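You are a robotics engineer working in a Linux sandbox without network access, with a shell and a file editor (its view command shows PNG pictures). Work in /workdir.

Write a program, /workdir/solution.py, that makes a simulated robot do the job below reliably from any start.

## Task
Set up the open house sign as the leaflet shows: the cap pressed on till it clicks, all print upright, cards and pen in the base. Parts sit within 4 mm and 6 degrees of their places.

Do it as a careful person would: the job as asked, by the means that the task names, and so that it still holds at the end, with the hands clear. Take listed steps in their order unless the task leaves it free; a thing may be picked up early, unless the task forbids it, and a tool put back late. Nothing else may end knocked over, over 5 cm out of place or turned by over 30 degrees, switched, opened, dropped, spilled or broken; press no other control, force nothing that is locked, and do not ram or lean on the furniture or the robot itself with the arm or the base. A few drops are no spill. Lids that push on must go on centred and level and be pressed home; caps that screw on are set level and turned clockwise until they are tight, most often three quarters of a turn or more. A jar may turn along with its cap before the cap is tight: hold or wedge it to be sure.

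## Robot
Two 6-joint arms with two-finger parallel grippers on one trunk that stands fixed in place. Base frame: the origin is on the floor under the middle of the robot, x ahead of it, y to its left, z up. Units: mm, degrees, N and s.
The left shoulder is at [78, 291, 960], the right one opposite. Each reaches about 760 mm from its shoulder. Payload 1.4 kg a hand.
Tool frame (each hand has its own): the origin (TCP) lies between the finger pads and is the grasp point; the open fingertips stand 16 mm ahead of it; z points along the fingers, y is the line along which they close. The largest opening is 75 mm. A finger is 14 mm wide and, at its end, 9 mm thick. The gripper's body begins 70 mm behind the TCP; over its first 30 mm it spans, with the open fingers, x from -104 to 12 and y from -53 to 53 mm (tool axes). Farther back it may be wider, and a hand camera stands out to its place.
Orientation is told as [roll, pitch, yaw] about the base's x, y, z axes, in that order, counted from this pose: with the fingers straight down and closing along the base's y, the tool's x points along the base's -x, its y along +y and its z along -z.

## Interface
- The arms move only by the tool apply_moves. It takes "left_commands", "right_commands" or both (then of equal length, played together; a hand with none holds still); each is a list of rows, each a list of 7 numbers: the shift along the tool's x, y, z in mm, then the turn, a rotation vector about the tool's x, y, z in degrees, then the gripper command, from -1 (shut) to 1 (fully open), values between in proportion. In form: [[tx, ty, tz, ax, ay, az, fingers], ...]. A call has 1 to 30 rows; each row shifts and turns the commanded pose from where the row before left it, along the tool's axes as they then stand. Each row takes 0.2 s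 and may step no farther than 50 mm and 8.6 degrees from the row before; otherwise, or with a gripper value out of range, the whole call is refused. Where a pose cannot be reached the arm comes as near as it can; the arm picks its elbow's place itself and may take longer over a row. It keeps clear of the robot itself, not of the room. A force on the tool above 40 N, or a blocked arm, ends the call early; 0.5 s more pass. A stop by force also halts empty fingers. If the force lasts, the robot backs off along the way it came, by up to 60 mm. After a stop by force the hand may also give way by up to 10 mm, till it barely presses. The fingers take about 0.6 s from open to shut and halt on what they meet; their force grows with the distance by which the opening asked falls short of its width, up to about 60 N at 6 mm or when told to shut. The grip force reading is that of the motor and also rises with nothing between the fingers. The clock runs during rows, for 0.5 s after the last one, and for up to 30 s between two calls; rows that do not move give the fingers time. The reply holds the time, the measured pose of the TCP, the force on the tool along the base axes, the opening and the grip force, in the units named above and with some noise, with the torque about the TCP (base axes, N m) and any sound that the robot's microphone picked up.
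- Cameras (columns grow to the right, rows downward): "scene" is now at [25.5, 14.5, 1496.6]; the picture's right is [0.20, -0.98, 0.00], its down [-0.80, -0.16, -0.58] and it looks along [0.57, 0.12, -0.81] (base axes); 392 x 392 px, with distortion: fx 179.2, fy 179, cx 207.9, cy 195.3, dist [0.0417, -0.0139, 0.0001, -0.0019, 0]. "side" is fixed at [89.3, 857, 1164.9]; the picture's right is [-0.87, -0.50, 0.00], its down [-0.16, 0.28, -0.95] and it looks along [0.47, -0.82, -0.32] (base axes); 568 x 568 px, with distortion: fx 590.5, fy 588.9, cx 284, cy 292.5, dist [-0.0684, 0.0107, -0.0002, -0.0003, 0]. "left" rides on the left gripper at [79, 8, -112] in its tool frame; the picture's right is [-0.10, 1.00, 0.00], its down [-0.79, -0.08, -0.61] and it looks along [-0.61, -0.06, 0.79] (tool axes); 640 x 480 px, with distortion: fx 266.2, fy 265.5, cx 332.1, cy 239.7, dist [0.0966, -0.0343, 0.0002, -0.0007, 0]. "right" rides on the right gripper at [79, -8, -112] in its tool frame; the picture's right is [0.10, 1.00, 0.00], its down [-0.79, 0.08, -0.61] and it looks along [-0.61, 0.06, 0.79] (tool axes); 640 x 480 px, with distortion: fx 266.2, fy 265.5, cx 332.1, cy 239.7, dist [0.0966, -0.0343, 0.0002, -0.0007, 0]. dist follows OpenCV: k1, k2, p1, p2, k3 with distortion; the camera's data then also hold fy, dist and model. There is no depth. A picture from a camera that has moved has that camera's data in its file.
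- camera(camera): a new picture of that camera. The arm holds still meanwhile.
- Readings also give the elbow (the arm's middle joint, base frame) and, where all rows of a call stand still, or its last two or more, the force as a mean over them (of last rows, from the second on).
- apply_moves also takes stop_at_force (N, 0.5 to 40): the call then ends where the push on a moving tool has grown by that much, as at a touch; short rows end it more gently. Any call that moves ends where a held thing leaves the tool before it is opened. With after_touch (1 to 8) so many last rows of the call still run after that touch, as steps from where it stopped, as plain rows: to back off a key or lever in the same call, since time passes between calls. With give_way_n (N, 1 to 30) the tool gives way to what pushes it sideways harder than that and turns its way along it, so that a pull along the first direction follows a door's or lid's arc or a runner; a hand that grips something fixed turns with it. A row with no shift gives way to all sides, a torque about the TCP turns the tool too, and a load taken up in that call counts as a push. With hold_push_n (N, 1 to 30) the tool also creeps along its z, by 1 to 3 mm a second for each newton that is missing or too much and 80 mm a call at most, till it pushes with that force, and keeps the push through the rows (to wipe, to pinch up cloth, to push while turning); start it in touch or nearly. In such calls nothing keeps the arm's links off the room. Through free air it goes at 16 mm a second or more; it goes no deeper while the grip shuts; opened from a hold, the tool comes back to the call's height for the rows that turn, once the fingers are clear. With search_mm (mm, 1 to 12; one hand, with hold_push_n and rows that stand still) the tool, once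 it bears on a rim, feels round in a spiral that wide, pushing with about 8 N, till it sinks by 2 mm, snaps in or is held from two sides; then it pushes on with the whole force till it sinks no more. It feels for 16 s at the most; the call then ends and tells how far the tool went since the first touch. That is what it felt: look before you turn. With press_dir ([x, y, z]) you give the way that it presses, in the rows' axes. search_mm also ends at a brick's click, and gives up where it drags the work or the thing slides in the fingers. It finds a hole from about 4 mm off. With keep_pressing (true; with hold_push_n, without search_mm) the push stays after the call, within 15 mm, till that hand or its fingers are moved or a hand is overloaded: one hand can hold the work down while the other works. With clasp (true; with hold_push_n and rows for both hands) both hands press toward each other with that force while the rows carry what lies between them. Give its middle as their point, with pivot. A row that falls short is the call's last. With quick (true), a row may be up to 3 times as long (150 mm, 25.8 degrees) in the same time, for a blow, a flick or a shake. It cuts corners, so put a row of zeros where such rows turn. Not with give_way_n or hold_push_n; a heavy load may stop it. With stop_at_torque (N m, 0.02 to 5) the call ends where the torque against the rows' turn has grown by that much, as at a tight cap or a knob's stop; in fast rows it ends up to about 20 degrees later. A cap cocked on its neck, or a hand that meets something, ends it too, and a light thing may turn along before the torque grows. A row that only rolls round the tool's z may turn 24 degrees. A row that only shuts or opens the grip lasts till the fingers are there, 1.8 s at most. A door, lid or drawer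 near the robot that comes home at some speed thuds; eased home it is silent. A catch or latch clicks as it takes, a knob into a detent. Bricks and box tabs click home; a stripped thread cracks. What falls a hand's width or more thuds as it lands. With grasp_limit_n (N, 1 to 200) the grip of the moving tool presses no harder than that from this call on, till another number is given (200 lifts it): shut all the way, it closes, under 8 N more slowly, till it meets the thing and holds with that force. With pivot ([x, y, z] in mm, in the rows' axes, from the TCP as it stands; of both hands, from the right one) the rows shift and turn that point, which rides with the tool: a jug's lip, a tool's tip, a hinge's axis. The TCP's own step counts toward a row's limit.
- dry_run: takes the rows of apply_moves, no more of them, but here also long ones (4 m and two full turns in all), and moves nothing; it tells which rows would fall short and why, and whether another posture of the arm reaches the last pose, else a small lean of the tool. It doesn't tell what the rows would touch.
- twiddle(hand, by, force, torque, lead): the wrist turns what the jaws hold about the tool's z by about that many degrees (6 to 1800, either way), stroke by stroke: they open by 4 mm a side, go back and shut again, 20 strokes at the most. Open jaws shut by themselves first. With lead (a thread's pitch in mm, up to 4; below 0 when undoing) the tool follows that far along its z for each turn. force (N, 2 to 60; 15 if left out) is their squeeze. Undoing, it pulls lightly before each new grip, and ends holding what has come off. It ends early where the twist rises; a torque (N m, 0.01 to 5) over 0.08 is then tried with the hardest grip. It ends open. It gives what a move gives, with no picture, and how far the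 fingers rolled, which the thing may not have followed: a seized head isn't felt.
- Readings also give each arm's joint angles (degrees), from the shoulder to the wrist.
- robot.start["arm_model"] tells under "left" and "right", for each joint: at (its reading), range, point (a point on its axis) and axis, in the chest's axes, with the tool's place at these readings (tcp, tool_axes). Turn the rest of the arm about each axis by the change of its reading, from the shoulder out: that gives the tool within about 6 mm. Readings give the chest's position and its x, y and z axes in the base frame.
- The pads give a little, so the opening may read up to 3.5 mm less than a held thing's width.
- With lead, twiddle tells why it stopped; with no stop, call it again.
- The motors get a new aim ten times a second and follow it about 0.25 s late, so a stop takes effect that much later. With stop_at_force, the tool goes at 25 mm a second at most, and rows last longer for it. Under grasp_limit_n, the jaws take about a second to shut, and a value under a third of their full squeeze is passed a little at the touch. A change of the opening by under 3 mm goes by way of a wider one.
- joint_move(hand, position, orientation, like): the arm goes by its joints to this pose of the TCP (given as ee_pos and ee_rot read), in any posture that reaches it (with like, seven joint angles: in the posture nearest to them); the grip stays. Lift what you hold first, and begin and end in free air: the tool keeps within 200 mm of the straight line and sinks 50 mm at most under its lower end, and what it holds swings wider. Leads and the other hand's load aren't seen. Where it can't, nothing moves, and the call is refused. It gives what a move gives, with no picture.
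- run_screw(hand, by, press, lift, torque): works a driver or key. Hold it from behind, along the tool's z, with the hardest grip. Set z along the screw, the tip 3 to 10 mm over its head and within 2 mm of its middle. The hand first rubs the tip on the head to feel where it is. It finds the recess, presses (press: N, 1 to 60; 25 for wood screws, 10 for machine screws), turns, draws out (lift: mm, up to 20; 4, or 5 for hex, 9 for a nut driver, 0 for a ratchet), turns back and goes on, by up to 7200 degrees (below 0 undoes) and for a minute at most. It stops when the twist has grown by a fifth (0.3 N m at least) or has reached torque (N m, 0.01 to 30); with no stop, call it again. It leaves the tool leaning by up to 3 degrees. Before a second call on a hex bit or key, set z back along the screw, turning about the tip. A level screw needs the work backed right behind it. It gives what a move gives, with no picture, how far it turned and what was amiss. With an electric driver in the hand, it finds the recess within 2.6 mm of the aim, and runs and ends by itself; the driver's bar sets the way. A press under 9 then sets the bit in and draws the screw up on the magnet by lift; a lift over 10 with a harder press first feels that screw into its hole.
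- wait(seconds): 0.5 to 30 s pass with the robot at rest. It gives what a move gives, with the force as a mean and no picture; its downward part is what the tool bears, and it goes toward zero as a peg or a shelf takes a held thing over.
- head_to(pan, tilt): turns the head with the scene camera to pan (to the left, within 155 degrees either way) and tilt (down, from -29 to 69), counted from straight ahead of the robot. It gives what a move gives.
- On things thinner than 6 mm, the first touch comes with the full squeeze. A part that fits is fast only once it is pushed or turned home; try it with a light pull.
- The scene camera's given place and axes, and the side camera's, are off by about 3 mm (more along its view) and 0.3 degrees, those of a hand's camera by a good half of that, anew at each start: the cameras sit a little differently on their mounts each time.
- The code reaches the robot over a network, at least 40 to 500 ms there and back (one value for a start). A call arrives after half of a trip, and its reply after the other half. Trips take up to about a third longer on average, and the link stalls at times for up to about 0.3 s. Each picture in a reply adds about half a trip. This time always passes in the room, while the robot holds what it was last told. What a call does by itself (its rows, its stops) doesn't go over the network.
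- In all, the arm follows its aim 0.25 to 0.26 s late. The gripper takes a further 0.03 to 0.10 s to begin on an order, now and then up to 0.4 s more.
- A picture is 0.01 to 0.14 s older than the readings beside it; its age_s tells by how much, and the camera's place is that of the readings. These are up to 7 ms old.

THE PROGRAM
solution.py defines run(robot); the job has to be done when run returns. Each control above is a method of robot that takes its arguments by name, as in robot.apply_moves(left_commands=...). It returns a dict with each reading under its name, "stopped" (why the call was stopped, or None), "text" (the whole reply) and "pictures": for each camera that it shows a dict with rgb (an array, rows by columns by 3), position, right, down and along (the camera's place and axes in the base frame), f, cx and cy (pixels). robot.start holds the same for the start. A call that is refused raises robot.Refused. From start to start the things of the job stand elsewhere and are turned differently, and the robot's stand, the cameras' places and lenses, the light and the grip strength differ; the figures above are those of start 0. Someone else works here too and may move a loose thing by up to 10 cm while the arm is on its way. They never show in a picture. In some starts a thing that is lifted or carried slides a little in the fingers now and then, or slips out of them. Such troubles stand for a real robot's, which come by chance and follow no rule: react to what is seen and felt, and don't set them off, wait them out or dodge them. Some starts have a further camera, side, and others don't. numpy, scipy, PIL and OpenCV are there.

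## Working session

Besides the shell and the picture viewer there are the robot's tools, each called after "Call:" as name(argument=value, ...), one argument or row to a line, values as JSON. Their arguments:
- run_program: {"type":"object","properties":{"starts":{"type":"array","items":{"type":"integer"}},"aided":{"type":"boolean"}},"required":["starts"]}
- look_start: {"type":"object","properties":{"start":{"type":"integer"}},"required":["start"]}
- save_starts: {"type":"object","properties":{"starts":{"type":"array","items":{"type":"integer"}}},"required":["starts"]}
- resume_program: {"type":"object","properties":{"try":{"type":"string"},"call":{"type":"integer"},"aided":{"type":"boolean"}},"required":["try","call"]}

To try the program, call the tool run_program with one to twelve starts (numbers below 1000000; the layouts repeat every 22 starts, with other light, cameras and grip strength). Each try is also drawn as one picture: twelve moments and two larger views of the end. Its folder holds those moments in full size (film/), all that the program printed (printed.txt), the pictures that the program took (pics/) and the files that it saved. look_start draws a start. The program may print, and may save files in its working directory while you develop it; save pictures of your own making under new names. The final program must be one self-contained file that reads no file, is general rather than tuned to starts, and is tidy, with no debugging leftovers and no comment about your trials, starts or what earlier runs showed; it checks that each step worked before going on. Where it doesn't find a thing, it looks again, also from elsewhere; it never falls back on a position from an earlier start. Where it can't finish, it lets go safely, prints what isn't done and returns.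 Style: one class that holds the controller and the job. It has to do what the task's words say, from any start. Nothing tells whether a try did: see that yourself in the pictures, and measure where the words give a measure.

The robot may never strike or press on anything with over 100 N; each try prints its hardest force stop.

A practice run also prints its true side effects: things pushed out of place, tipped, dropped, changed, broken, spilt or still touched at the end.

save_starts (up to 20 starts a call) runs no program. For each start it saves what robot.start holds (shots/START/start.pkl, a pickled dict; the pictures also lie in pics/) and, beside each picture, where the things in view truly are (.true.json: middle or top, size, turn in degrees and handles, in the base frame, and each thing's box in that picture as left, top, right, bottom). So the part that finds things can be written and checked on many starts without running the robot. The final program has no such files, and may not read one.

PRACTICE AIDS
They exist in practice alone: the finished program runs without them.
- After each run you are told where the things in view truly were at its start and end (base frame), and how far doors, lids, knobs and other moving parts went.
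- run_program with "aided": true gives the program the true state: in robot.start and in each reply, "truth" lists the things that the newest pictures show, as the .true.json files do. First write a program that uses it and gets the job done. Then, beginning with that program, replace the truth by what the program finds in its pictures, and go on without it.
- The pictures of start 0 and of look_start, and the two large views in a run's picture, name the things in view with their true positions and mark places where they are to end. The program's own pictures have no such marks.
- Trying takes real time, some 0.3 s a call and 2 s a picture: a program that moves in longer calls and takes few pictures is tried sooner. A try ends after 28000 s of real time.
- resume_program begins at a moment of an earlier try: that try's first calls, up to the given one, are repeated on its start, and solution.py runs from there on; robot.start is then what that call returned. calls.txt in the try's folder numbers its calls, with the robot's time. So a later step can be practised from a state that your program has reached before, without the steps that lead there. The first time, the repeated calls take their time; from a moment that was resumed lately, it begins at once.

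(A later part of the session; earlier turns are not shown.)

```bash
cd /workdir; cat src/c_vision.py src/d_job.py
```

```text
# ---------------------------------------------------------------- pictures

GOOD_FIT = .58     # the share of a thing's edges that must show in a picture
CLEAR_FIT = .78    # the share that leaves no room for another pose
GRID = 8.          # mm between the spots of the table that are searched
SPOT_GRID = (85, 170)
SPOTS = np.argwhere(np.ones((*SPOT_GRID, 1))) * GRID + (180, -500, TABLE)
FOUND = .2         # the score, by edges and colours, from which a match counts


def project(picture, lens, points):
    """Pixels of points for a camera at the pose lens."""
    local = (points - lens[:3, 3]) @ lens[:3, :3]
    depth = np.maximum(local[..., 2], 1)
    x, y = local[..., 0] / depth, local[..., 1] / depth
    k1, k2, p1, p2 = picture['dist'][:4]
    r2 = np.minimum(x * x + y * y, 2.6)
    gain = 1 + r2 * (k1 + k2 * r2)
    return np.stack([picture['f'] * (x * gain + 2 * p1 * x * y + p2 * (r2 + 2 * x * x)) + picture['cx'],
                     picture['fy'] * (y * gain + 2 * p2 * x * y + p1 * (r2 + 2 * y * y)) + picture['cy']], -1)


def sight_lines(picture, lens, pixels):
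    matrix = np.array([[picture['f'], 0, picture['cx']], [0, picture['fy'], picture['cy']], [0, 0, 1]])
    flat = cv2.undistortPoints(np.array(pixels, float).reshape(-1, 1, 2), matrix, np.array(picture['dist']))[:, 0]
    return unit(np.c_[flat, np.ones(len(flat))] @ lens[:3, :3].T)


def inside_picture(picture, pixels, border=4):
    rows, columns = picture['rgb'].shape[:2]
    return (pixels > border).all(-1) & (pixels < (columns - 1 - border, rows - 1 - border)).all(-1)


def placed(solids, pose):
    normals = solids[..., :3] @ pose[:3, :3].T
    return np.concatenate([normals, (solids[..., 3] + normals @ pose[:3, 3])[..., None]], -1)


def hidden(eye, points, solids):
    """Whether one of the convex solids lies between the eye and each point."""
    blocked = np.zeros(len(points), bool)
    for planes in solids:
        slope = planes[:, :3] @ (points - eye).T
        at = (planes[:, 3] - .4 - planes[:, :3] @ eye)[:, None] / np.where(abs(slope) < 1e-9, 1e-9, slope)
        blocked |= np.where(slope < 0, at, 0).max(0).clip(0) < np.where(slope < 0, 1, at).min(0).clip(max=1)
    return blocked


def develop(picture):
    """Adds the burnt-out pixels, linear light, log colours and, for eight directions, the distance to the nearest edge."""
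    rgb = picture['rgb'].astype(np.float32)
    picture['burnt'] = np.float32(rgb.min(2) > 248)
    picture['light'] = cv2.GaussianBlur((rgb / 255) ** 2.2, (0, 0), .6)
    soft = cv2.GaussianBlur(rgb, (0, 0), .7)
    red, green, blue = cv2.split(np.log(soft + 8))
    picture['colour'] = np.dstack([(red + green + blue) / 3, red - blue, red - 1.5 * green + .5 * blue])
    red, green, blue = cv2.split(np.log(soft + 25))
    tones = np.dstack([(red + green + blue) / 3, red - blue, (red + blue) / 2 - green])
    gx, gy = cv2.Sobel(tones, -1, 1, 0) / 8, cv2.Sobel(tones, -1, 0, 1) / 8
    xx, yy, xy = (gx * gx).sum(2), (gy * gy).sum(2), (gx * gy).sum(2)
    angle = np.arctan2(2 * xy, xx - yy) / 2
    size = 1000 * np.sqrt((xx + yy + np.hypot(xx - yy, 2 * xy)) / 2)
    edges = cv2.Canny((size * np.cos(angle)).astype(np.int16), (size * np.sin(angle)).astype(np.int16),
                      22, 40, L2gradient=True) > 0
    picture['distance'] = np.stack([
        cv2.distanceTransform(np.uint8(~(edges & (abs(np.sin(angle - k * np.pi / 8)) < .36))), cv2.DIST_L2, 3)
        for k in range(8)])
    return picture


def edge_samples(picture, lens, model, pose, solids):
    """Points on the model's visible edges: pixel, normal, edge number and pixels per twist of the pose."""
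    eye = carry(inverse(pose), lens[:3, 3])
    a, b, radii = model.edges[:, :3], model.edges[:, 3:6], model.edges[:, 12:14]
    side = unit(np.cross(b - a, a - eye))
    a, b = a + side * radii[:, :1], b + side * radii[:, 1:]
    counts = np.linalg.norm(np.cross(b - a, unit(a + b - 2 * eye)), axis=1) / np.linalg.norm((a + b) / 2 - eye, axis=1)
    counts = np.clip(np.round(counts * picture['f'] / 4.5), 0, 24).astype(int)
    which = np.repeat(np.arange(len(a)), counts)
    share = (np.arange(len(which)) - (counts.cumsum() - counts)[which] + .7) / (counts[which] + .4)
    local, along = a[which] + (b - a)[which] * share[:, None], unit(b - a)[which]
    rows, view = model.edges[which], unit(eye - local)
    one, two = (rows[:, 6:9] * view).sum(1), (rows[:, 9:12] * view).sum(1)
    shown = np.where(rows[:, 14] > 0, one * two < 0, (np.maximum(one, two) > .08) | (rows[:, 12] != 0))
    seen_from = inverse(pose) @ lens
    pixels = project(picture, seen_from, local)
    shown &= inside_picture(picture, pixels) & ((local - eye) @ seen_from[:3, 2] > 30)
    shown[shown] = ~hidden(lens[:3, 3], carry(pose, local[shown]), np.vstack([solids, placed(model.solids, pose)]))
    local, along, pixels = local[shown], along[shown], pixels[shown]
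    slope = np.stack([(project(picture, seen_from, local + .1 * axis) - pixels) / .1 for axis in (X, Y, Z)], -1)
    tangent = unit(np.einsum('nik,nk->ni', slope, along))
    return Record(pixels=pixels, normal=np.c_[-tangent[:, 1], tangent[:, 0]], which=which[shown],
                  slope=np.concatenate([slope, np.cross(local[:, None], slope)], -1))


def trust(samples):
    """The weight of each sample's offset; the errors along one edge are partly the same."""
    return 1 / (.3 ** 2 + .17 ** 2 * np.bincount(samples.which, minlength=1)[samples.which])


def swarm(picture, samples, root, rng):
    """The twist, within the prior whose covariance is root root', that lays the samples on edges."""
    rows, columns = picture['rgb'].shape[:2]
    some = rng.permutation(len(samples.pixels))[:200]
    kind = np.round(np.arctan2(*samples.normal[some].T[::-1]) / (np.pi / 8)).astype(int) % 8
    weight = np.bincount(samples.which)[samples.which[some]] ** -.5
    slope = (samples.slope[some] @ root).reshape(-1, 6)
    stiffness = slope.T @ slope / len(slope)
    width = np.sqrt(np.trace(stiffness))
    tries = np.vstack([np.zeros(6), rng.normal(size=(3000 if width > 4 else 600, 6))])
    for blur in np.geomspace(max(width / 3, 1.8), 1.3, 6 if width > 4 else 3):
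        at = np.rint(samples.pixels[some] + (tries @ slope.T).reshape(len(tries), -1, 2)).astype(int)
        gap = picture['distance'][kind, at[..., 1].clip(0, rows - 1), at[..., 0].clip(0, columns - 1)]
        score = 1 / (1 + (gap / blur) ** 2) @ weight / weight.sum() - .005 * (tries ** 2).sum(1)
        best = tries[np.argsort(-score)[:25]]
        scatter = np.linalg.cholesky(np.linalg.inv(stiffness * (2 / blur) ** 2 + 4 * np.eye(6)))
        tries = np.vstack([best, best[rng.integers(0, 25, 800)] + rng.normal(size=(800, 6)) @ scatter.T])
    return root @ best[0]


def edge_offsets(picture, samples, reach):
    """For each sample, how far along its normal the picture has an edge, and how clear that is."""
    steps = np.arange(-reach - 1, reach + 1.01, .5)
    across = samples.pixels[:, None] + samples.normal[:, None] * steps[:, None]
    tangent = samples.normal[:, None, ::-1] * (1, -1)
    profile = np.mean([cv2.remap(picture['light'], np.float32(across + tangent * s), None, cv2.INTER_CUBIC,
                                 borderMode=cv2.BORDER_REPLICATE) for s in (-1.4, 0, 1.4)], 0)
    change = profile[:, 2:] - profile[:, :-2]
    change = np.linalg.norm(change - .4 * change.mean(2, keepdims=True), axis=2)
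    change /= 2.2 * (profile.mean((1, 2))[:, None] + .006)
    before, here, after, steps = change[:, :-2], change[:, 1:-1], change[:, 2:], steps[2:-2]
    merit = ((here >= before) & (here > after) & (here > .015)) * here / (here + .05) * np.exp(-1.2 * (steps / reach) ** 2)
    best = np.arange(len(merit)), merit.argmax(1)
    before, here, after = before[best], here[best], after[best]
    return (steps[best[1]] + .25 * (before - after) / np.minimum(before - 2 * here + after, -1e-9),
            (merit[best] > 0) * here / (here + .03))


def align(picture, lens, model, start, prior, solids, rng):
    """Fits the model's edges near the pose start; None if too little of it is in view."""
    pose, root, firmness = start, np.linalg.cholesky(prior), block_diag(np.linalg.inv(prior), .4 ** -2)
    for share in (1, .3):
        samples = edge_samples(picture, lens, model, pose, solids)
        if len(samples.pixels) < 14:
            return None
        if share * np.sqrt(((samples.slope @ root) ** 2).sum(2).mean()) > 1:
            pose = pose @ motion(swarm(picture, samples, root * share, rng))
    glare = 0.     # how far burnt-out white spreads, beyond the usual half pixel, is fitted with the pose
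    for reach in (3, 2, 1.5, 1.5):
        samples = edge_samples(picture, lens, model, pose, solids)
        behind, ahead = [picture['burnt'][tuple(np.rint(samples.pixels + side * samples.normal).astype(int).T[::-1])]
                         for side in (-2.2, 2.2)]
        telling = behind * ahead == 0
        if telling.sum() < 14:
            return None
        samples.pixels += samples.normal * (behind - ahead)[:, None] * (.5 + glare)
        offsets, clarity = edge_offsets(picture, samples, reach)
        slope = np.c_[np.einsum('ni,nik->nk', samples.normal, samples.slope), behind - ahead]
        so_far, step = np.r_[twist_of(inverse(start) @ pose), glare], np.zeros(7)
        for scale in (reach / 2, reach / 3, reach / 3):
            weight = telling * clarity * trust(samples) / (1 + ((offsets - slope @ step) / scale) ** 2) ** 2
            total = slope.T * weight @ slope + firmness
            step = np.linalg.solve(total, slope.T @ (weight * offsets) - firmness @ so_far)
        pose, glare = pose @ motion(step[:6]), glare + step[6]
    total = total[:6, :6] - np.outer(total[6, :6], total[6, :6]) / total[6, 6]
    matched = (clarity > 0) & (abs(offsets - slope @ step) < .7)
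    return Record(pose=pose, information=total - firmness[:6, :6], evidence=total @ (so_far + step)[:6], count=telling.sum(),
                  quality=np.average(matched, weights=telling * np.bincount(samples.which)[samples.which] ** -.5))


def colour_maps(picture, table_colour):
    """For each colour, how sure it is that a pixel has it rather than the table's or some other, from 0 to 1.

    The white parts are told by being cooler than what is around them, for the table's sheen is white too.
    """
    relative = picture['colour'] - np.float32(table_colour)
    density = np.stack([(1 + (((relative - np.float32(mean)) / np.float32(width)) ** 2).sum(2) / 4) ** -3.5
                        / np.float32(np.prod(width)) for mean, width in COLOURS.values()])
    rivals = 5 + density[0] * np.float32(np.arange(len(density)) > 0)[:, None, None]
    warmth = relative[..., 1].clip(max=0)
    size = int(75 * picture['f'] / max(picture['lens'][2, 3] - TABLE, 200)) | 1
    cooler = cv2.morphologyEx(warmth, cv2.MORPH_CLOSE, np.ones((size, size), np.uint8)) - warmth
    white = (cooler / .2 - .3).clip(0, 1) * (3 + 2.5 * relative[..., 0]).clip(0, 1) * (2 - 14 * relative[..., 2]).clip(0, 1)
    return np.vstack([density / (density + rivals), white[None]])


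def pixels_of(picture, points):
    """Rows and columns of points in a prepared picture, and whether they lie in it."""
    pixels = np.rint(project(picture, picture['lens'], points)).astype(int)
    inside = inside_picture(picture, pixels, 0)
    return (pixels[..., 1] * inside, pixels[..., 0] * inside), inside


def colour_at(picture, points, hues):
    """The colour maps' values where the points show, and whether they show apart from all that is known."""
    at, inside = pixels_of(picture, points)
    return picture['maps'][(hues, *at)], inside & ~picture['known'][at]


def colour_score(pictures, model, poses):
    """Up to 1 for poses whose dots have their colours in the pictures and whose surroundings do not."""
    marks = model.dots
    kinds, points, back = np.c_[marks[:, 10], 1 - marks[:, 10]], carry(poses, marks[:, :3]), inverse(poses)
    count = .08 * kinds.sum(0)
    total = count * (0, .5)
    for picture in pictures:
        view = unit(carry(back, picture['lens'][:3, 3]) - model.centre)
        one, two = view @ marks[:, 3:6].T, view @ marks[:, 6:9].T
        value, shown = colour_at(picture, points, marks[:, 9].astype(int))
        shown &= np.where(marks[:, 10] > 0, one > .15, one * two < 0)
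        count, total = count + shown @ kinds, total + value * shown @ kinds
    return total / count @ (1, -1)


def likely_poses(pictures, model, rest, scope, rng):
    """The best few places, by colour, for a model that lies in the pose rest, turned by up to scope from the robot."""
    hue = np.bincount(model.dots[:, 9].astype(int)).argmax()
    centre = carry(rest, np.median(model.dots[(model.dots[:, 9] == hue) & (model.dots[:, 10] > 0), :3], 0))
    value, shown = np.array([colour_at(picture, SPOTS + centre * Z, hue) for picture in pictures]).swapaxes(0, 1)
    chance = ((value * shown).sum(0) / (shown.sum(0) + 1)) ** 3 + 1e-9
    extent = np.ptp(carry(rest, model.corners), axis=0)[:2]
    size = np.hypot(*extent)
    tries = rng.choice(SPOTS, 3000, p=chance / chance.sum()) + rng.uniform(-1, 1, (3000, 3)) * (5, 5, scope) - (0, 0, TABLE + 90)
    for step in (14, 10, 7, 4, 2.5, 1.5, 0):
        poses = shift(np.c_[tries[:, :2], np.full(len(tries), TABLE)]) @ turn(Z, tries[:, 2]) @ shift(-centre * (1, 1, 0)) @ rest
        scores = colour_score(pictures, model, poses) - (abs((tries[:, 2] + 270) % 360 - 180) > scope)
        best, free = [], np.ones(len(tries), bool)
        while free.any() and len(best) < (14 if step > 5 else 7):
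            best.append(np.flatnonzero(free)[scores[free].argmax()])
            gap = tries - tries[best[-1]]
            free &= (np.hypot(gap[:, 0], gap[:, 1]) > size / 4) | (np.cos(np.radians(gap[:, 2])) < .85)
        seeds = np.vstack([tries[best], tries[best[:3]] + (0, 0, 180)])
        noise = rng.normal(size=(len(seeds), 40, 3)) * rng.uniform(size=(len(seeds), 40, 3)) * step
        noise = carry(turn(Z, seeds[:, 2]), noise * np.r_[.6 + extent / 60, 150 / size])
        tries = np.vstack([seeds, *(seeds[:, None] + noise)])
    return [Record(score=scores[i], pose=poses[i], rest=rest) for i in best]


def print_upright(pictures, model, pose, marks):
    """Whether both faces, in this pose, are darker at the marks (from the face's middle) than opposite to them."""
    darker, marks = 0, np.array(marks)
    for picture, side in itertools.product(pictures, (-1, 1)):
        face = np.c_[-side * marks[:, 0], np.zeros(len(marks)), marks[:, 1]]
        spots = carry(pose, model.centre + side * model.boxes[0, 1, 1] * Y + np.vstack([face, -face]))
        at, inside = pixels_of(picture, spots)
        sight = picture['lens'][:3, 3] - spots[0]
        if inside.all() and not picture['known'][at].any() and unit(sight) @ pose[:3, 1] * side > .2:
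            darker += picture['colour'][at][:, 0] @ np.repeat((-1, 1), len(marks)) / (sight @ sight)
    return darker > 0


def clutter_boxes(pictures):
    """Boxes round the low things on the table that are not the job's: no picture shows the table through them."""
    cells = SPOTS + np.arange(1, 20)[:, None, None] * GRID * Z
    filled = np.ones(cells.shape[:2], bool)
    for picture in pictures:
        known = cv2.dilate(np.uint8(picture['known'] & ~picture['hands']), np.ones((13, 13))) > 0
        at, inside = pixels_of(picture, cells)
        filled &= ~(inside & ((known | (cv2.blur(picture['maps'][0], (3, 3)) > .4)) & ~picture['hands'])[at])
    height = np.logical_and.accumulate(filled).sum(0)
    labels, count = ndimage.label(ndimage.binary_opening(((height > 0) & (height < len(cells))).reshape(SPOT_GRID)))
    heaps = [labels.ravel() == label + 1 for label in range(count)]
    return [(SPOTS[heap].min(0), SPOTS[heap].max(0) + np.percentile(height[heap], 90) * GRID * Z)
            for heap in heaps if heap.sum() > 20]

# ---------------------------------------------------------------- how the parts lie, are held and are joined

def lying(name, attitude, height=0.):
    """The pose over the table's origin of a part that rests in this attitude."""
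    return shift(Z * (height - carry(attitude, SHAPES[name].corners)[:, 2].min())) @ attitude


def level(name, pose, rest):
    """The rest, turned and shifted over the table to come nearest to the pose."""
    r = (pose @ inverse(rest))[:3, :3]
    flat = turn(Z, np.degrees(np.arctan2(r[1, 0] - r[0, 1], r[0, 0] + r[1, 1]))) @ rest
    return shift((carry(pose, SHAPES[name].centre) - carry(flat, SHAPES[name].centre)) * (1, 1, 0)) @ flat


UPRIGHT = np.eye(4)
ON_BACK = turn(X, -90)
AS_LAID_OUT = {'base': UPRIGHT, 'panel': shift(6 * Z), 'leaflet': turn(X, -30), 'post': lying('post', ON_BACK),
               'arm': UPRIGHT, 'cards': lying('cards', ON_BACK), 'strip': shift(6 * Z), 'pen': shift(16 * Z) @ ON_BACK,
               'cap': UPRIGHT}
FACING = {'leaflet': 30, 'panel': 90, 'strip': 90}     # as laid out, they face the robot within so many degrees
FALLEN = {'arm': [turn(Y, 2.7) @ ON_BACK, turn(X, 135), turn(X, 180)], 'cap': [turn(X, -84.4), turn(X, -125.9)],
          'panel': [turn(X, -89.1)], 'strip': [ON_BACK], 'cards': [UPRIGHT, turn(Y, 90)], 'pen': [ON_BACK]}
RESTS = {name: [pose] + [lying(name, attitude) for attitude in FALLEN.get(name, [])] for name, pose in AS_LAID_OUT.items()}
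DARK_MARKS = {'cards': [(-2, 15.5), (0, 15.5), (2, 15.5)], 'strip': [(-7, -4), (-7, 0), (-7, 4)]}   # logo, gap between words
STANDS = {'panel': ('holder', shift((0, -28, -6))), 'strip': ('holder', shift((0, 28, -6))),
          'pen': ('pen rest', shift((0, 16, 67)) @ inverse(ON_BACK))}


def pinches(across, width, spots, towards, tilts, past, room=12., cost=0., leans=(0,)):
    """Grasps that close along across; the fingers point towards, tilted, and end past each spot."""
    rows = []
    for spot, tilt, flip, lean in itertools.product(np.array(spots, float), tilts, (1, -1), leans):
        z = carry(turn(across, tilt), towards)
        grip = frame(spot + z * (past - FINGERTIP), z, np.cross(across * flip, z))
        leaning = shift(spot) @ turn(X, lean) @ shift(-spot) @ grip
        rows.append((grip, leaning, width, min(width + 2 * room, OPEN), cost + lean / 4))
    return rows


def grasp_table(name, *groups):
    grip, reach, width, opening, cost = map(np.array, zip(*itertools.chain(*groups)))
    centres, radii = placed_balls(grip, opening)
    free = (box_distance(centres, SHAPES[name].boxes) - radii).min(1) > -.5
    return Record(grip=grip[free], reach=reach[free], width=width[free], opening=opening[free], cost=cost[free])


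def placed_balls(tools, width):
    """Centres and radii of the hand's balls for poses of the tool and openings."""
    shut = hand_balls(0)
    sideways = np.multiply.outer(width, (hand_balls(1) - shut)[:, 1])
    return carry(tools, shut[:, :3]) + sideways[..., None] * tools[..., None, :3, 1], shut[:, 3]


ALL_ROUND = range(0, 360, 15)
GRASPS = {
    'base': grasp_table('base', pinches(Y, 16.2, [(-5, -46.9, 38)], -Z, range(-45, 46, 15), 10, room=4)),
    'post': grasp_table('post', *[pinches(across, 26, [(0, 0, z)], np.cross(across, Z), tilts, 9, cost=abs(z - 115) / 90)
                                  for across in (X, Y) for z in (85, 115, 145)
                                  for tilts in [[t + back for t in range(-40, 41, 10) for back in (0, 180)]]]),
    'arm': grasp_table('arm', pinches(Y, 32, [(0, 0, 20)], -Z, range(-70, 71, 10), 13),
                       pinches(Y, 14, [(100, 0, 13)], -Z, range(-60, 61, 15), 9, cost=1.),
                       pinches(Z, 23.7, [(115, 0, 12)], Y, range(-45, 46, 15), 5, cost=3.),
                       pinches(Y, 14, [(115, 0, 11)], Z, range(-45, 46, 15), 5, cost=3.)),
    'cap': grasp_table('cap', *[pinches(across, 36, [(0, 0, 19)], -Z, range(-60, 61, 10), 13) for across in (X, Y)],
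                       pinches(X, 36, [(0, 0, 19)], Y, range(-15, 31, 15), 9, cost=3.)),
    'panel': grasp_table('panel', pinches(X, 22, RINGS, Y, range(-50, 1, 10), 5, room=9),
                         pinches(X, 22, RINGS, Y, (-30, -15, 0), 2, room=9, cost=3.)),
    'strip': grasp_table('strip', *[pinches(Y, 4, [(x, 0, 34)], -Z, range(-75, 76, 15), 9, room=8, cost=abs(x) / 150,
                                            leans=(0, 4, 8, 12)) for x in (-45, 0, 45)],
                         pinches(Z, 42, [(x, 0, 21) for x in (-40, 40)], Y, (-20, 0, 20), 0, cost=3.)),
    'cards': grasp_table('cards', pinches(Z, 51, [(x, 0, 25.5) for x in (-28, 28)], Y, range(-30, 31, 15), 4.5),
                         pinches(Y, 16, [(x, 0, 39) for x in (-25, 0, 25)], -Z, range(-60, 61, 15), 9, room=8)),
    'pen': grasp_table('pen', pinches(X, 11.5, [(0, 0, z) for z in (65, 85)], Y, range(-40, 41, 10), 7),
                       pinches(X, 11.5, [(0, 0, 75)], Y, range(-30, 31, 15), 3, cost=3.),
                       *[pinches(carry(turn(Z, roll), X), 11.5, [(0, 0, z)], carry(turn(Z, roll), Y), range(-60, 61, 30), 7, cost=1.)
                         for roll in (90., 180., 270.) for z in (50, 110)]),
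}


def join(on, seat, depth, tolerance, mouth=0 * Z, turns=(0,), out=Z, short=0., drop=0., lean=0.,
         enough=2.5, push=8., play=.6):
    """How a part joins another: its mouth comes in against out; it is let go short of its seat, over it and leaning."""
    out = unit(out)
    return Record(on=on, seat=shift(seat), let_go=shift(seat + short * out + drop * Z) @ turn(X, lean), depth=depth - short,
                  tolerance=tolerance, mouth=mouth, turns=turn(Z, np.array(turns, float)), out=out,
                  enough=enough, push=push, play=play)


JOINS = {
    'post': join('base', SOCKET - 33 * Z, 33, spread((1.3, 1.3, 3), 2), turns=range(0, 360, 90), enough=5),
    'arm': join('post', 200 * Z, 55, spread((1.1, 1.1, 3), 2)),
    'cap': join('post', 239 * Z, 16, spread((1.1, 1.1, 3), 2), turns=range(0, 360, 90), enough=1, push=20, play=.05),
    'panel': join('arm', np.array([115, -9.7, 9.8]) - RINGS.mean(0), 22.4, spread((1.4, 3, 1.4), (6, 1.3, 2)), RINGS.mean(0),
                  out=PEGS[0, 1] - PEGS[0, 0], short=6, drop=2.9, enough=5, push=0, play=(3, .3, .5)),
    'strip': join('arm', np.array([115, 0, 24.]), 22, spread((1.1, .9, 3), (3, 1.5, .8)), enough=9, push=4),
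    'cards': join('base', SLOT - 14.5 * Z, 14.5, spread((1, 1, 3), (3, 2, 1.1)), short=8.5, lean=10, push=4),
    'pen': join('base', PEN_HOLE - 33 * Z, 33, spread((2, 2, 3), (2, 2, 45)), turns=range(0, 360, 20), short=6, enough=6, push=4),
}


def lineage(name):
    """The part and all that bear it."""
    return [name] + (lineage(JOINS[name].on) if name in JOINS else [])


WEIGHT = {'base': 6., 'post': .8, 'arm': .5, 'cap': .15, 'panel': .6, 'strip': .2, 'cards': .5, 'pen': .2}
SURROUNDINGS = np.array([[(-300, -380, 0), (130, 380, 950)], [(880, -2000, 0), (2000, 2000, 2000)]], float)
UNSEEN = np.array([[(200, -2000, 0), (900, 2000, 890)], [(640, -2000, 0), (900, 2000, 1020)]], float)
EASY_JOB = 45     # a cost of the whole job below which the base stays where it is
PARKED = np.array([-45, 0, 90, 70, 90, 0.])
```

```bash
cd /workdir; sed -n 1,330p src/e_class.py
```

```text
class Setback(Exception):
    """A step did not work out."""


class SignSetter:
    def __init__(self, robot):
        self.robot = robot
        self.rng = np.random.default_rng(1)
        self.q, self.aim, self.width = {}, {}, {}
        self.opening = dict.fromkeys(HANDS, OPEN)
        self.trail = {hand: np.array([[0, -.2, -.2, 0, 0, 0]] * 2) for hand in HANDS}
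        self.pose, self.held_by, self.just_seen = {}, {}, set()
        self.table_colours, self.cameras = {}, {}
        self.sign, self.clicked = ['base'], False
        self.area = self.at_hand = self.grasp = None
        self.mishaps = collections.Counter()
        self.keep_out, self.clutter = np.vstack([SURROUNDINGS, UNSEEN]), []
        self.start_filter()
        self.read(robot.start)
        for hand in HANDS:
            self.register(hand, robot.start['pictures'][hand])

    # ------------------------------------------------------------ the estimate

    def start_filter(self):
        """The state holds the errors of each arm and camera, and a small twist for each thing."""
        bend = np.radians([[0] * 6, [.03, .05, .05, .3, .15, .15], [.12, 0, 0, .03, .17, .12]])
        bend_spread = np.radians([[2] * 6, [.02, .03, .03, .15, .12, .1], [.05] * 6])
        self.wobble = spread(.4, .1)
        priors = {('scene', 'lens'): (0, spread((3, 3, 5), .35))}
        for hand in HANDS:
            priors.update({(hand, 'joints'): (bend.ravel(), bend_spread.ravel()), (hand, 'stand'): (0, spread(9, .8)),
                           (hand, 'tool'): (0, spread(1, .4)), (hand, 'wobble'): (0, self.wobble),
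                           (hand, 'lens'): (0, spread((1.2, 1.2, 2), .2))})
        priors.update({name: (0, np.zeros(6)) for name in SHAPES})
        ends = np.cumsum([len(sigma) for _, sigma in priors.values()])
        self.slot = {key: slice(end - len(priors[key][1]), end) for key, end in zip(priors, ends)}
        self.state = np.concatenate([mean + 0 * sigma for mean, sigma in priors.values()])
        self.covariance = np.diag(np.concatenate([sigma ** 2 for _, sigma in priors.values()]))

    def error(self, *key):
        return self.state[self.slot[key]]

    def mounts(self, hand):
        """The errors before and after the arm's joints, as poses."""
        return (shift(SHOULDER[hand]) @ motion(self.error(hand, 'stand')) @ shift(-SHOULDER[hand]),
                motion(self.error(hand, 'tool') + self.error(hand, 'wobble')))

    def loads(self, hand, q, lag):
        """What bends the joints beyond their readings: a constant, the torque and the play."""
        tool, points, axes = chain(hand, q)
        weight = gravity_torque(points, axes, tool)
        play = -np.clip(lag / (FRICTION[0] + FRICTION[1] * abs(weight)), -1, 1)
        return np.stack(np.broadcast_arrays(1, weight - STIFFNESS * np.radians(lag), play), -2)

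    def bend(self, hand, q, lag):
        return np.degrees((self.loads(hand, q, lag) * self.error(hand, 'joints').reshape(3, 6)).sum(-2))

    def lag(self, hand):
        return self.aim[hand] - self.q[hand]

    def true_chain(self, hand, q=None):
        """Like chain, for where the arm truly is at these readings or at the present ones."""
        q = self.q[hand] if q is None else q
        stand, mount = self.mounts(hand)
        tool, points, axes = chain(hand, q + self.bend(hand, self.q[hand], self.lag(hand)))
        return stand @ tool @ mount, carry(stand, points), axes @ stand[:3, :3].T

    def tool(self, hand):
        return self.true_chain(hand)[0]

    def joints_for(self, hand, tools, exact=False):
        """Readings that put the tool truly at these poses, and the room left to the joints' limits."""
        stand, mount = self.mounts(hand)
        bent, stretch = solve_joints(hand, inverse(stand) @ tools @ inverse(mount))
        q = bent - self.bend(hand, self.q[hand], self.lag(hand))
        if exact:
            q = bent - self.bend(hand, q, self.lag(hand))
        return q, np.minimum(np.minimum(q - LIMITS[:, 0], LIMITS[:, 1] - q).min(-1), stretch / 2)

    def where(self, name):
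        return self.tool(self.held_by[name]) @ self.pose[name] if name in self.held_by else self.pose[name]

    def things(self, *but):
        return {name: self.where(name) for name in self.pose if name not in but}

    def with_borne(self, name):
        """The thing and the parts of the sign that it bears."""
        return [name] + [each for each in self.sign if name in lineage(each)[1:]]

    def load_of(self, hand):
        return next((name for name, holder in self.held_by.items() if holder == hand), None)

    def sensitivity(self, hand, key, pose):
        """The twist, in the base frame, per state of the thing at pose that rides on this hand, if any."""
        rates = np.zeros((6, len(self.state)))
        rates[:, self.slot[key]] = adjoint(pose)
        if hand in HANDS:
            tool, points, axes = self.true_chain(hand)
            screws = np.vstack([np.cross(points, axes).T, axes.T])
            rates[:, self.slot[hand, 'joints']] = np.hstack([screws * load for load in
                                                             self.loads(hand, self.q[hand], self.lag(hand))])
            rates[:, self.slot[hand, 'stand']] = adjoint(shift(SHOULDER[hand]))
            rates[:, self.slot[hand, 'tool']] = rates[:, self.slot[hand, 'wobble']] = adjoint(tool)
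        return rates

    def loosen(self, names, about, sigma):
        """These things may have moved as one, by so much in the axes of the pose about."""
        root = np.zeros((len(self.state), 6))
        for name in names:
            root[self.slot[name]] = adjoint(inverse(self.where(name)) @ about) * sigma
        self.covariance += root @ root.T

    def middle(self, name):
        return shift(carry(self.where(name), SHAPES[name].centre))

    def put(self, name, pose, sigma, hand=None):
        """Starts afresh on a thing: on the table, or at this pose in a hand."""
        self.pose[name] = pose
        self.held_by.pop(name, None)
        if hand:
            self.held_by[name] = hand
        self.covariance[self.slot[name]] = self.covariance[:, self.slot[name]] = 0
        self.loosen([name], self.tool(hand) @ shift(8 * Z) if hand else self.middle(name), sigma)

    def relabel(self, name, symmetry):
        """Takes another of a symmetric part's frames for its own."""
        slot, change = self.slot[name], adjoint(inverse(symmetry))
        self.pose[name] = self.pose[name] @ symmetry
        self.covariance[slot] = change @ self.covariance[slot]
        self.covariance[:, slot] = self.covariance[:, slot] @ change.T

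    def doubt(self, name, other, point):
        """The covariance of the twist, about the point, between two things."""
        own, theirs = [self.sensitivity(self.held_by.get(each), each, self.where(each)) for each in (name, other)]
        rates = adjoint(shift(-point)) @ (own - theirs)
        return rates @ self.covariance @ rates.T

    def vagueness(self, name, covariance):
        """How great this doubt of a part is, beside what its join tolerates."""
        weights = np.kron(np.eye(2), self.where('base')[:3, :3].T) / JOINS.get(name, JOINS['post']).tolerance[:, None]
        return np.sqrt(np.trace(weights @ covariance @ weights.T))

    def read(self, reply):
        """Takes in the readings; the tool's pose refines the rounded joint angles."""
        self.reply, self.just_seen = reply, set()
        self.clicked |= any(sound in str(reply.get('heard')) for sound in ('snap', 'click'))
        for hand in HANDS:
            q = np.delete(reply[hand + '_joint angles'], 2)
            tool = chain(hand, q)[0]
            told = Rotation.from_euler('xyz', reply[hand + '_ee_rot'], degrees=True).as_matrix() @ FINGERS_DOWN
            miss = np.r_[reply[hand + '_ee_pos'] - tool[:3, 3], Rotation.from_matrix(told @ tool[:3, :3].T).as_rotvec()]
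            noise = spread(.06, .03)
            rates = np.radians(jacobian(hand, q, tool[:3, 3])) / noise[:, None]
            q = q + np.linalg.solve(rates.T @ rates + np.eye(6) / .03 ** 2, rates.T @ (miss / noise))
            self.adopt(hand, q, self.aim.get(hand, q), reply[hand + '_gripper_width'])

    def adopt(self, hand, q, aim, width):
        """Takes these for the arm's readings; the farther it has moved, the less is known of its wobble."""
        kept, slot = np.exp(-np.linalg.norm(q - self.q.get(hand, q)) / 30), self.slot[hand, 'wobble']
        self.state[slot] *= kept
        self.covariance[slot] *= kept
        self.covariance[:, slot] *= kept
        self.covariance[slot, slot] += np.diag(self.wobble ** 2) * (1 - kept ** 2)
        self.q[hand], self.aim[hand], self.width[hand] = q, aim, width

    def readings(self):
        return [(hand, self.q[hand], self.aim[hand], self.width[hand]) for hand in HANDS]

    def replay(self, pictures):
        """Goes through the pictures with the readings as they were for each."""
        now = self.readings()
        for picture in pictures + [None]:
            for reading in picture['readings'] if picture else now:
                self.adopt(*reading)
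            if picture:
                yield picture

    # ------------------------------------------------------------ seeing

    def register(self, camera, picture):
        """Notes where the picture's camera sits, and the arms' readings."""
        told = frame(np.array(picture['position']), picture['along'], picture['right'])
        mount = inverse(chain(camera, self.q[camera])[0]) @ told if camera in HANDS else told
        self.cameras[camera] = dict(picture, camera=camera, mount=mount, readings=self.readings())
        return self.cameras[camera]

    def snap(self, camera):
        return develop(self.register(camera, self.robot.camera(camera=camera)['pictures'][camera]))

    def lens(self, picture):
        camera = picture['camera']
        mount = picture['mount'] @ motion(self.error(camera, 'lens'))
        return self.tool(camera) @ mount if camera in HANDS else mount

    def blinds(self, *but, **tools):
        """All the solids that can hide something, with the tools where they are or are said to be."""
        hands = [placed(hand_solids(self.width[hand]), tools.get(hand, self.tool(hand))) for hand in HANDS]
        return np.vstack(hands + [placed(SHAPES[name].solids, pose) for name, pose in self.things(*but).items()])

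    def seen_rates(self, picture, name):
        """The twist of a thing, in its own frame and as the picture's camera sees it, per state."""
        camera, pose = picture['camera'], self.where(name)
        return adjoint(inverse(pose)) @ (self.sensitivity(self.held_by.get(name), name, pose)
                                         - self.sensitivity(camera, (camera, 'lens'), self.lens(picture)))

    def correct(self, rates, information, evidence):
        cross = self.covariance @ rates.T
        gain = cross @ np.linalg.inv(np.eye(6) + information @ rates @ cross)
        self.state += gain @ evidence
        self.covariance -= gain @ information @ cross.T
        self.covariance = (self.covariance + self.covariance.T) / 2
        for each in self.pose:
            self.pose[each] = self.pose[each] @ motion(self.state[self.slot[each]])
            self.state[self.slot[each]] = 0

    def track(self, picture, name, closely=False):
        """Fits one thing and corrects the estimate by it. Returns the fit's quality, 0 if it is out of view.

        It is sought within the estimate's doubt, then a little beyond and, if closely, as if it had slid or been pushed.
        """
        lens, pose, rates = self.lens(picture), self.where(name), self.seen_rates(picture, name)
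        blinds, before, trials = self.blinds(name), self.covariance.copy(), []
        for level, slack in enumerate((spread(.01, .01), spread(2, 1.2), spread(0, 0))[:2 + closely]):
            self.loosen([name], self.middle(name), slack)
            if level == 2:
                self.may_have_moved(name, 2.5)
            fit = align(picture, lens, SHAPES[name], pose, rates @ self.covariance @ rates.T, blinds, self.rng)
            if fit is None:
                break
            trials.append((fit.quality - .07 * level, fit, self.covariance.copy()))
            if trials[-1][0] > (CLEAR_FIT if closely else GOOD_FIT):
                break
        merit, fit, covariance = max(trials, key=lambda trial: trial[0], default=(0, None, None))
        self.covariance = covariance if merit > GOOD_FIT else before
        if merit > GOOD_FIT:
            self.correct(rates, fit.information, fit.evidence)
        return merit

    def look(self, camera, *last):
        """Takes a picture and tracks the parts in it, those named last and closely. Returns it, with each fit's quality."""
        picture = self.snap(camera)
        names = [name for name in GRASPS if name in self.pose and name not in last] + list(last)
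        picture['quality'] = {name: self.track(picture, name, name in set(last) - self.just_seen) for name in names}
        self.just_seen |= {name for name in last if picture['quality'][name] > CLEAR_FIT}
        if 0 < picture['quality'].get('base', 0) < GOOD_FIT and self.area is not None and 'base' not in self.held_by:
            self.follow_base([picture, self.snap('scene')])
        return picture

    def follow_base(self, pictures):
        """Seeks the base in these pictures; if it has been moved, the step under way is given up."""
        self.prepare(pictures, *self.sign)
        match = self.search('base', pictures, [UPRIGHT])[0]
        mm, degrees = apart(match.pose, self.pose['base'])
        if match.score > FOUND / 2 and match.quality > GOOD_FIT + .08 and 12 < mm < 150 and abs(degrees - 90) > 70:
            self.accept('base', match, pictures)
            raise Setback('the base has been moved')

    def sees(self, camera, *names):
        """Looks, and tells whether the last thing named is where it is thought to be."""
        return self.look(camera, *names)['quality'][names[-1]] > GOOD_FIT

    def prepare(self, pictures, *but):
        """Notes for each picture its camera's pose, its colours and what the known things hide in it."""
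        for picture in self.replay(pictures):
            lens = picture['lens'] = self.lens(picture)
            rows, columns = picture['rgb'].shape[:2]
            grid = np.stack(np.meshgrid(np.arange(2, columns, 4), np.arange(2, rows, 4)), -1)
            lines = sight_lines(picture, lens, grid)
            floor = lens[:3, 3] + lines * ((TABLE - 8 - lens[2, 3]) / np.minimum(lines[:, 2:], -.05))
            picture['solids'] = self.blinds(*but)
            for key, solids in (('hands', self.blinds(*self.pose)), ('known', picture['solids'])):
                known = hidden(lens[:3, 3], floor, solids)
                picture[key] = cv2.resize(np.uint8(known).reshape(grid.shape[:2]), (columns, rows)) > 0
            if 'maps' not in picture:
                bare = (abs(floor[:, 0] - 440) < 150) & (abs(floor[:, 1] - 130) < 330) & ~known
                bare &= picture['rgb'][2::4, 2::4].max(2).ravel() < 250
                colours = self.table_colours.setdefault(picture['camera'], [])
                colours += list(picture['colour'][2::4, 2::4].reshape(-1, 3)[bare][::5])
                picture['maps'] = colour_maps(picture, np.median(colours or picture['colour'].reshape(-1, 3), 0))

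    @staticmethod
    def stand_under(name, pose, rest):
        """The stand that a part in this rest sits in, if any, with its pose."""
        return {STANDS[name][0]: pose @ STANDS[name][1]} if name in STANDS and rest is AS_LAID_OUT[name] else {}

    def search(self, name, pictures, rests):
        """The best match in the prepared pictures for a thing that lies in one of the rests, and the best elsewhere."""
        model = SHAPES[name]
        candidates = [c for rest in rests for c in likely_poses(
            pictures, model, rest, FACING.get(name, 180) if rest is AS_LAID_OUT[name] else 180, self.rng)]
        candidates = sorted(candidates, key=lambda c: -c.score)[:6]
        for c in candidates:
            fits, stand = [], self.stand_under(name, c.pose, c.rest)
            for picture in sorted(pictures, key=lambda p: -colour_score([p], model, c.pose[None])[0])[:4]:
                root = adjoint(inverse(c.pose) @ shift(carry(c.pose, model.centre))) * spread((4, 4, 2), (1, 1, 3))
                solids = np.vstack([picture['solids']] + [placed(SHAPES[key].solids, at) for key, at in stand.items()])
                fit = align(picture, picture['lens'], model, c.pose, root @ root.T, solids, self.rng)
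                fits += [fit] if fit else []
            counts = np.array([min(fit.count, 80) for fit in fits])
            merits = counts * np.array([fit.quality for fit in fits]) ** 2
            c.quality = max([fit.quality for fit in fits if fit.count > 40], default=0)
            if fits:
                c.pose = fits[merits.argmax()].pose
                c.score = max(c.score, colour_score(pictures, model, c.pose[None])[0])
            c.score *= merits.sum() / (counts.sum() + 12)
        self.note_find(name, candidates)
        candidates.sort(key=lambda c: -c.score)
        reach = np.linalg.norm(np.ptp(model.corners, axis=0)) / 2
        elsewhere = [c for c in candidates if apart(c.pose, candidates[0].pose, model.centre)[0] > reach]
        return candidates[0], (elsewhere + [Record(score=0, pose=candidates[0].pose)])[0]

    def calibrate(self, camera, pictures):
        """Finds the base in this camera's pictures alone and ties the camera to it. Returns whether it did."""
        self.prepare(pictures, 'base')
        matches = sorted(((self.search('base', [picture], [UPRIGHT])[0], picture) for picture in pictures),
                         key=lambda match: -match[0].score)
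        self.note_track(camera, [m[0].score for m in matches])
        if not matches or matches[0][0].score < FOUND / 2:
            return False
        match, picture = matches[0]
        if 'base' not in self.pose:
            self.put('base', level('base', match.pose, shift(TABLE * Z)), spread((40, 40, .2), (.05, .05, 5)))
        for picture in self.replay([picture]):
            seen = inverse(self.pose['base']) @ self.lens(picture) @ inverse(picture['lens']) @ match.pose
            if seen[0, 0] < .95 or np.linalg.norm(seen[:3, 3]) > 90:
                return False
            information = np.diag(spread(4, 2) ** -2)
            self.correct(self.seen_rates(picture, 'base'), information, information @ twist_of(seen))
        self.note_track('b', [self.track(picture, 'base') for picture in self.replay([picture for _, picture in matches])])
```

```bash
cd /workdir; sed -n 331,600p src/e_class.py
```

```text
        return True

    def accept(self, name, match, pictures):
        """Starts to track a thing that was found, with its stand and with what it bears."""
        pose = level(name, match.pose, shift(TABLE * Z) @ match.rest)
        if name == 'base' and pose[:3, 0] @ self.pose.get(name, pose)[:3, 0] < 0:
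            pose = pose @ turn(Z, 180)
        stand = self.stand_under(name, pose, match.rest)
        borne = {each: pose @ inverse(self.pose[name]) @ self.pose[each] for each in self.with_borne(name)[1:]}
        steady = match.rest is AS_LAID_OUT[name] and not stand and name != 'leaflet'
        self.put(name, pose, spread(.3, .2) if steady else spread((1, 1, .8), (1.5, 1.5, 1)))
        for each, at in (stand | borne).items():
            self.put(each, at, spread(1, .5))
        self.loosen([name, *stand, *borne], self.middle(name), spread((4, 4, 0), (0, 0, 2)))
        self.note_track(name, [self.track(picture, name) for picture in self.replay(pictures)])
        if name in DARK_MARKS and not stand:
            self.prepare(pictures, name)
            if not print_upright(pictures, SHAPES[name], self.pose[name], DARK_MARKS[name]):
                self.relabel(name, shift(2 * SHAPES[name].centre) @ turn(Y, 180))

    def note_track(self, name, qualities):
        pass

    def note_find(self, name, candidates):
        pass

    # ------------------------------------------------------------ moving

    def take_over(self):
        """Makes the commanded poses known by commanding the present ones."""
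        for hand in HANDS:
            q = self.aim[hand] = self.q[hand] + self.weight_aim(hand, self.q[hand])
            tool = chain(hand, q)[0]
            rot = Rotation.from_matrix(tool[:3, :3] @ FINGERS_DOWN).as_euler('xyz', degrees=True)
            with contextlib.suppress(self.robot.Refused):
                self.read(self.robot.joint_move(hand=hand, position=tool[:3, 3].tolist(), orientation=rot.tolist(),
                                                like=np.insert(q, 2, 0).tolist()))

    def send(self, hand, aims):
        """Commands these joint angles, one row each or more where a step is too long."""
        steps = [self.aim[hand]]
        for aim in np.clip(aims, LIMITS[:, 0] + .3, LIMITS[:, 1] - .3):
            mm, degrees = apart(chain(hand, steps[-1])[0], chain(hand, aim)[0])
            steps += list(np.linspace(steps[-1], aim, int(max(mm / 42, degrees / 7.2)) + 2)[1:])
        tools = chain(hand, np.array(steps))[0]
        rows = [(twist_of(step) / spread(1, 1)).tolist() + [2 * self.opening[hand] / OPEN - 1]
                for step in inverse(tools[:-1]) @ tools[1:]]
        for first in range(0, len(rows), 30):
            self.aim[hand] = steps[min(first + 30, len(rows))]
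            self.read(self.robot.apply_moves(**{hand + '_commands': rows[first:first + 30]}))
            if self.reply['stopped'] or 'short' in self.reply['text']:
                reason = self.reply['stopped'] or 'the arm fell short'
                self.take_over()
                raise Setback(reason)

    def weight_aim(self, hand, q):
        """The degrees of aim that bear the weight of what the hand holds."""
        name = self.load_of(hand)
        if name is None:
            return 0 * q
        tool, points, axes = chain(hand, q)
        lever = carry(tool @ self.pose[name], SHAPES[name].centre)[..., None, :] - points
        return np.degrees((np.cross(lever, Z) * axes).sum(-1) * WEIGHT[name] / 1000 / STIFFNESS)

    def band(self, hand, q):
        """How far the joints lag behind their aim as they slide backwards, and forwards."""
        tool, points, axes = chain(hand, q)
        width = FRICTION[0] + FRICTION[1] * abs(gravity_torque(points, axes, tool))
        return self.trail[hand] + self.weight_aim(hand, q) + (-width, width)

    def drive(self, hand, path, learn=True, extra=0):
        """Leads the joints along the path, aiming ahead by their friction."""
        start = anchor = self.q[hand]
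        low, high = self.band(hand, start)
        side, aims = np.clip((self.lag(hand) - low) / (high - low), 0, 1), []
        for q in path:
            moving = abs(q - anchor) > .1
            side, anchor = np.where(moving, q > anchor, side), np.where(moving, q, anchor)
            low, high = self.band(hand, q)
            aims.append(q + low + side * (high - low) + extra)
        self.send(hand, aims + aims[-1:] * 2)
        if learn:
            surprise = np.clip(path[-1] - self.q[hand], -.8, .8) * (np.ptp(np.vstack([start, path]), axis=0) > 1)
            self.trail[hand] += surprise * (.04 + .08 * np.array([1 - side, side]))

    def glide(self, hand, goal):
        """Goes straight in joint space, starting and ending gently."""
        start = self.q[hand]
        mm, degrees = apart(chain(hand, start)[0], chain(hand, goal)[0])
        pace = {None: 1., 'base': .45}.get(self.load_of(hand), .7)
        rows = int(max(mm / 28, degrees / 5, abs(goal - start).max() / 5) / pace) + 2
        share = np.interp(np.arange(1, rows + 1) / rows, (0, .2, .8, 1), (0, .12, .88, 1))
        self.drive(hand, start + (goal - start) * share[:, None])

    def line(self, hand, goal, step=8.):
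        """Joint angles along the straight way of the tool to the goal."""
        start = self.tool(hand)
        way = twist_of(inverse(start) @ goal)
        rows = int(max(np.linalg.norm(way[:3]) / step, np.degrees(np.linalg.norm(way[3:])) / 2.5)) + 1
        path, room = self.joints_for(hand, np.array([start @ motion(way * (i + 1) / rows) for i in range(rows)]), True)
        if room.min() < -.5:
            raise Setback('the way is out of reach')
        return path

    def slide(self, hand, goal, step=8., **options):
        self.drive(hand, self.line(hand, goal, step), **options)

    def miss(self, hand, goal, point, tolerance):
        """The twist about a point of the tool's frame that leads to the goal, and the weights to judge it by.

        The tolerance is a pose for its axes and the twist that counts as one along each of them.
        """
        tool, (about, sigma) = self.tool(hand), tolerance
        weights = np.kron(np.eye(2), about[:3, :3].T) / sigma[:, None]
        return weights @ np.r_[carry(goal, point) - carry(tool, point), twist_of(goal @ inverse(tool))[3:]], weights

    def nudge(self, hand, goal, point, tolerance, away):
        """One stroke towards the goal, by only those joints that promise the least error in spite of their jerks.

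        A joint whose step is too short to free it first draws back, in the direction away.
        """
        q, (miss, weights) = self.q[hand], self.miss(hand, goal, point, tolerance)
        rates = np.radians(jacobian(hand, q + self.bend(hand, q, self.lag(hand)), carry(self.tool(hand), point)))
        subsets = np.array(list(itertools.product((0, 1), repeat=6)))[1:]
        partial = weights @ rates * subsets[:, None, :]
        steps = np.linalg.solve(np.swapaxes(partial, 1, 2) @ partial + .01 * np.eye(6), (miss @ partial)[..., None])[..., 0]
        best = (((miss - np.einsum('sij,sj->si', partial, steps)) ** 2).sum(1) + ((partial * JERK) ** 2).sum((1, 2))).argmin()
        step, band = steps[best], self.band(hand, q)
        stuck = np.maximum(np.where(step > 0, self.lag(hand) - band[1], band[0] - self.lag(hand)), 0)
        short = (subsets[best] > 0) & (abs(step) < .4 + stuck)
        back = q + short * (step + .8 * np.where(away @ rates[:3] < 0, -1, 1))
        self.drive(hand, [back] * 2 * int(short.any()) + list(np.linspace(back, q + step, 4)[1:]), learn=False)

    def settle(self, hand, goal, point, tolerance, away):
        """Nudges the tool till it is within the tolerance, which widens as the strokes go by."""
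        for leeway in np.linspace(.9, 1.9, 12):
            if np.linalg.norm(self.miss(hand, goal, point, tolerance)[0]) < leeway:
                return
            self.nudge(hand, goal, point, tolerance, away)
        if np.linalg.norm(self.miss(hand, goal, point, tolerance)[0]) > 4.5:
            self.take_over()
            raise Setback('the hand does not get there')

    def grip(self, hand, opening):
        self.opening[hand] = opening
        with contextlib.suppress(Setback):
            self.send(hand, [self.aim[hand]] * 3)

    # ------------------------------------------------------------ keeping clear

    def gap(self, centres, radii, things):
        """The least distance of each set of balls from the table, the room and these things; clutter may be brushed."""
        nearest = np.minimum(centres[..., 2] - TABLE, box_distance(centres, self.keep_out))
        for name, pose in things.items():
            nearest = np.minimum(nearest, box_distance(carry(inverse(pose), centres), SHAPES[name].boxes))
        return np.minimum(nearest - radii, np.maximum(box_distance(centres, self.clutter) - radii, 3)).min(-1)

    def body(self, hand, q):
        """Centres and radii of the balls of hand, arm and load, and the wider radii that the other arm keeps clear of."""
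        tool, points, axes = self.true_chain(hand, q)
        load = self.load_of(hand)
        groups = [placed_balls(tool, max(self.opening[hand], self.width[hand])), arm_balls(hand, points, axes)]
        if load:
            groups.append((carry(tool @ self.pose[load], SHAPES[load].points), np.zeros(len(SHAPES[load].points))))
        centres, radii = zip(*groups)
        return np.concatenate(centres, -2), np.concatenate(radii), np.concatenate(radii) * 1.55

    def between_arms(self, hand, q, others=None):
        """The least distance of this arm, at joint angles q, from the other, where it is or at each of others."""
        (own, _, own_radii), nearest = self.body(hand, q), np.inf
        for other_q in [self.q[OTHER[hand]]] if others is None else others:
            theirs, _, their_radii = self.body(OTHER[hand], other_q)
            squares = (own ** 2).sum(-1)[..., None] + (theirs ** 2).sum(-1) - 2 * own @ theirs.T
            nearest = np.minimum(nearest, (np.sqrt(squares.clip(0)) - own_radii[:, None] - their_radii).min((-1, -2)))
        return nearest

    def clearance(self, hand, q, others=None):
        """The least distance of the arm and its load, at joint angles q, from everything else."""
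        centres, radii, _ = self.body(hand, q)
        return np.minimum(self.gap(centres, radii, self.things(self.load_of(hand))), self.between_arms(hand, q, others))

    def inland(self, hand, q):
        """How far the hand's load, at joint angles q, is from the border of the usable table."""
        load = self.load_of(hand)
        centre = carry(self.true_chain(hand, q)[0] @ self.pose[load], SHAPES[load].centre)[..., :2]
        return np.minimum(centre - self.area[0], self.area[1] - centre).min(-1)

    def route(self, hand, goal, over_table=False):
        """Joint angles to pass on a free way to the goal, or None. If asked, the load stays over the table."""
        start = self.q[hand]
        ends = self.clearance(hand, np.array([start, goal]))
        if ends[1] < -3:
            return None

        def free(a, b):
            q = np.linspace(a, b, int(abs(b - a) @ SWEEP / 2) + 3)
            if over_table and self.inland(hand, q).min() < min(*self.inland(hand, np.array([start, goal])), 50) - 15:
                return False
            near = [min(end, 25) - 2 + (.5 + max(-end, 0) / 4) * abs(q - at) @ SWEEP
                    for end, at in zip(ends, (start, goal))]
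            return (self.clearance(hand, q) > np.minimum(np.minimum(*near), 22)).all()

        if free(start, goal):
            return [goal]
        ways = [[start]], [[goal]]
        for side, scatter in zip(itertools.cycle((0, 1)), (18, 18, 8, 8, 35, 35) * 2):
            stems = self.rng.integers(0, len(ways[side]), 300)
            tips, far = np.array([way[-1] for way in ways[side]])[stems], ways[1 - side][0][0]
            vias = tips + (far - tips) * self.rng.uniform(-.2, 1, (300, 1)) ** 3
            vias += self.rng.normal(size=(300, 6)) * scatter * (.7, 1, 1, 1.5, 1, .5)
            vias = np.clip(vias, LIMITS[:, 0] + (4, 4, 30, 4, 4, 4), LIMITS[:, 1] - 4)
            length = np.linalg.norm(vias - tips, axis=1) + np.linalg.norm(vias - far, axis=1)
            length += np.linalg.norm(tips - ways[side][0][0], axis=1) + 1000 * (self.clearance(hand, vias) < 25)
            if over_table:
                length += 1000 * (self.inland(hand, vias) < 35)
            for i in np.argsort(length)[:25]:
                if length[i] < 1000 and free(tips[i], vias[i]):
                    ways[side].append(ways[side][stems[i]] + [vias[i]])
                    for other in sorted(ways[1 - side], key=lambda way: len(way) + abs(way[-1] - vias[i]) @ SWEEP / 40)[:3]:
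                        if free(vias[i], other[-1]):
                            return (ways[side][-1] + other[::-1])[::1 - 2 * side][1:]
        return None

    def travel(self, hand, goal):
        """Goes to these joint angles by a free way, with a look at the sign before it comes near.

        The other hand makes room if it has to.
        """
        loaded = hand in self.held_by.values()
        way = self.route(hand, goal, loaded)
        if (way is None or self.between_arms(hand, goal) < 70) and self.park(OTHER[hand]):
            way = self.route(hand, goal, loaded)
        way = way or self.route(hand, goal)
        if way is None:
            raise Setback('no free way')
        for q in way[:-1]:
            self.glide(hand, q)
        if self.sign[1:] and np.linalg.norm((self.true_chain(hand, goal)[0] - self.pose['base'])[:2, 3]) < 250:
            rest = apart(chain(hand, self.q[hand])[0], chain(hand, goal)[0])[0]
            if rest > 150:
                self.glide(hand, goal + (self.q[hand] - goal) * 110 / rest)
            if not self.look(hand)['quality']['base']:
                self.look('scene')
        self.glide(hand, goal)

    def park(self, hand):
        """Takes the hand aside, if it is empty. Returns whether it moved."""
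        way = None if self.load_of(hand) or abs(self.q[hand] - PARKED).max() < 5 else self.route(hand, PARKED)
        for q in way or []:
            self.glide(hand, q)
        return way is not None
```

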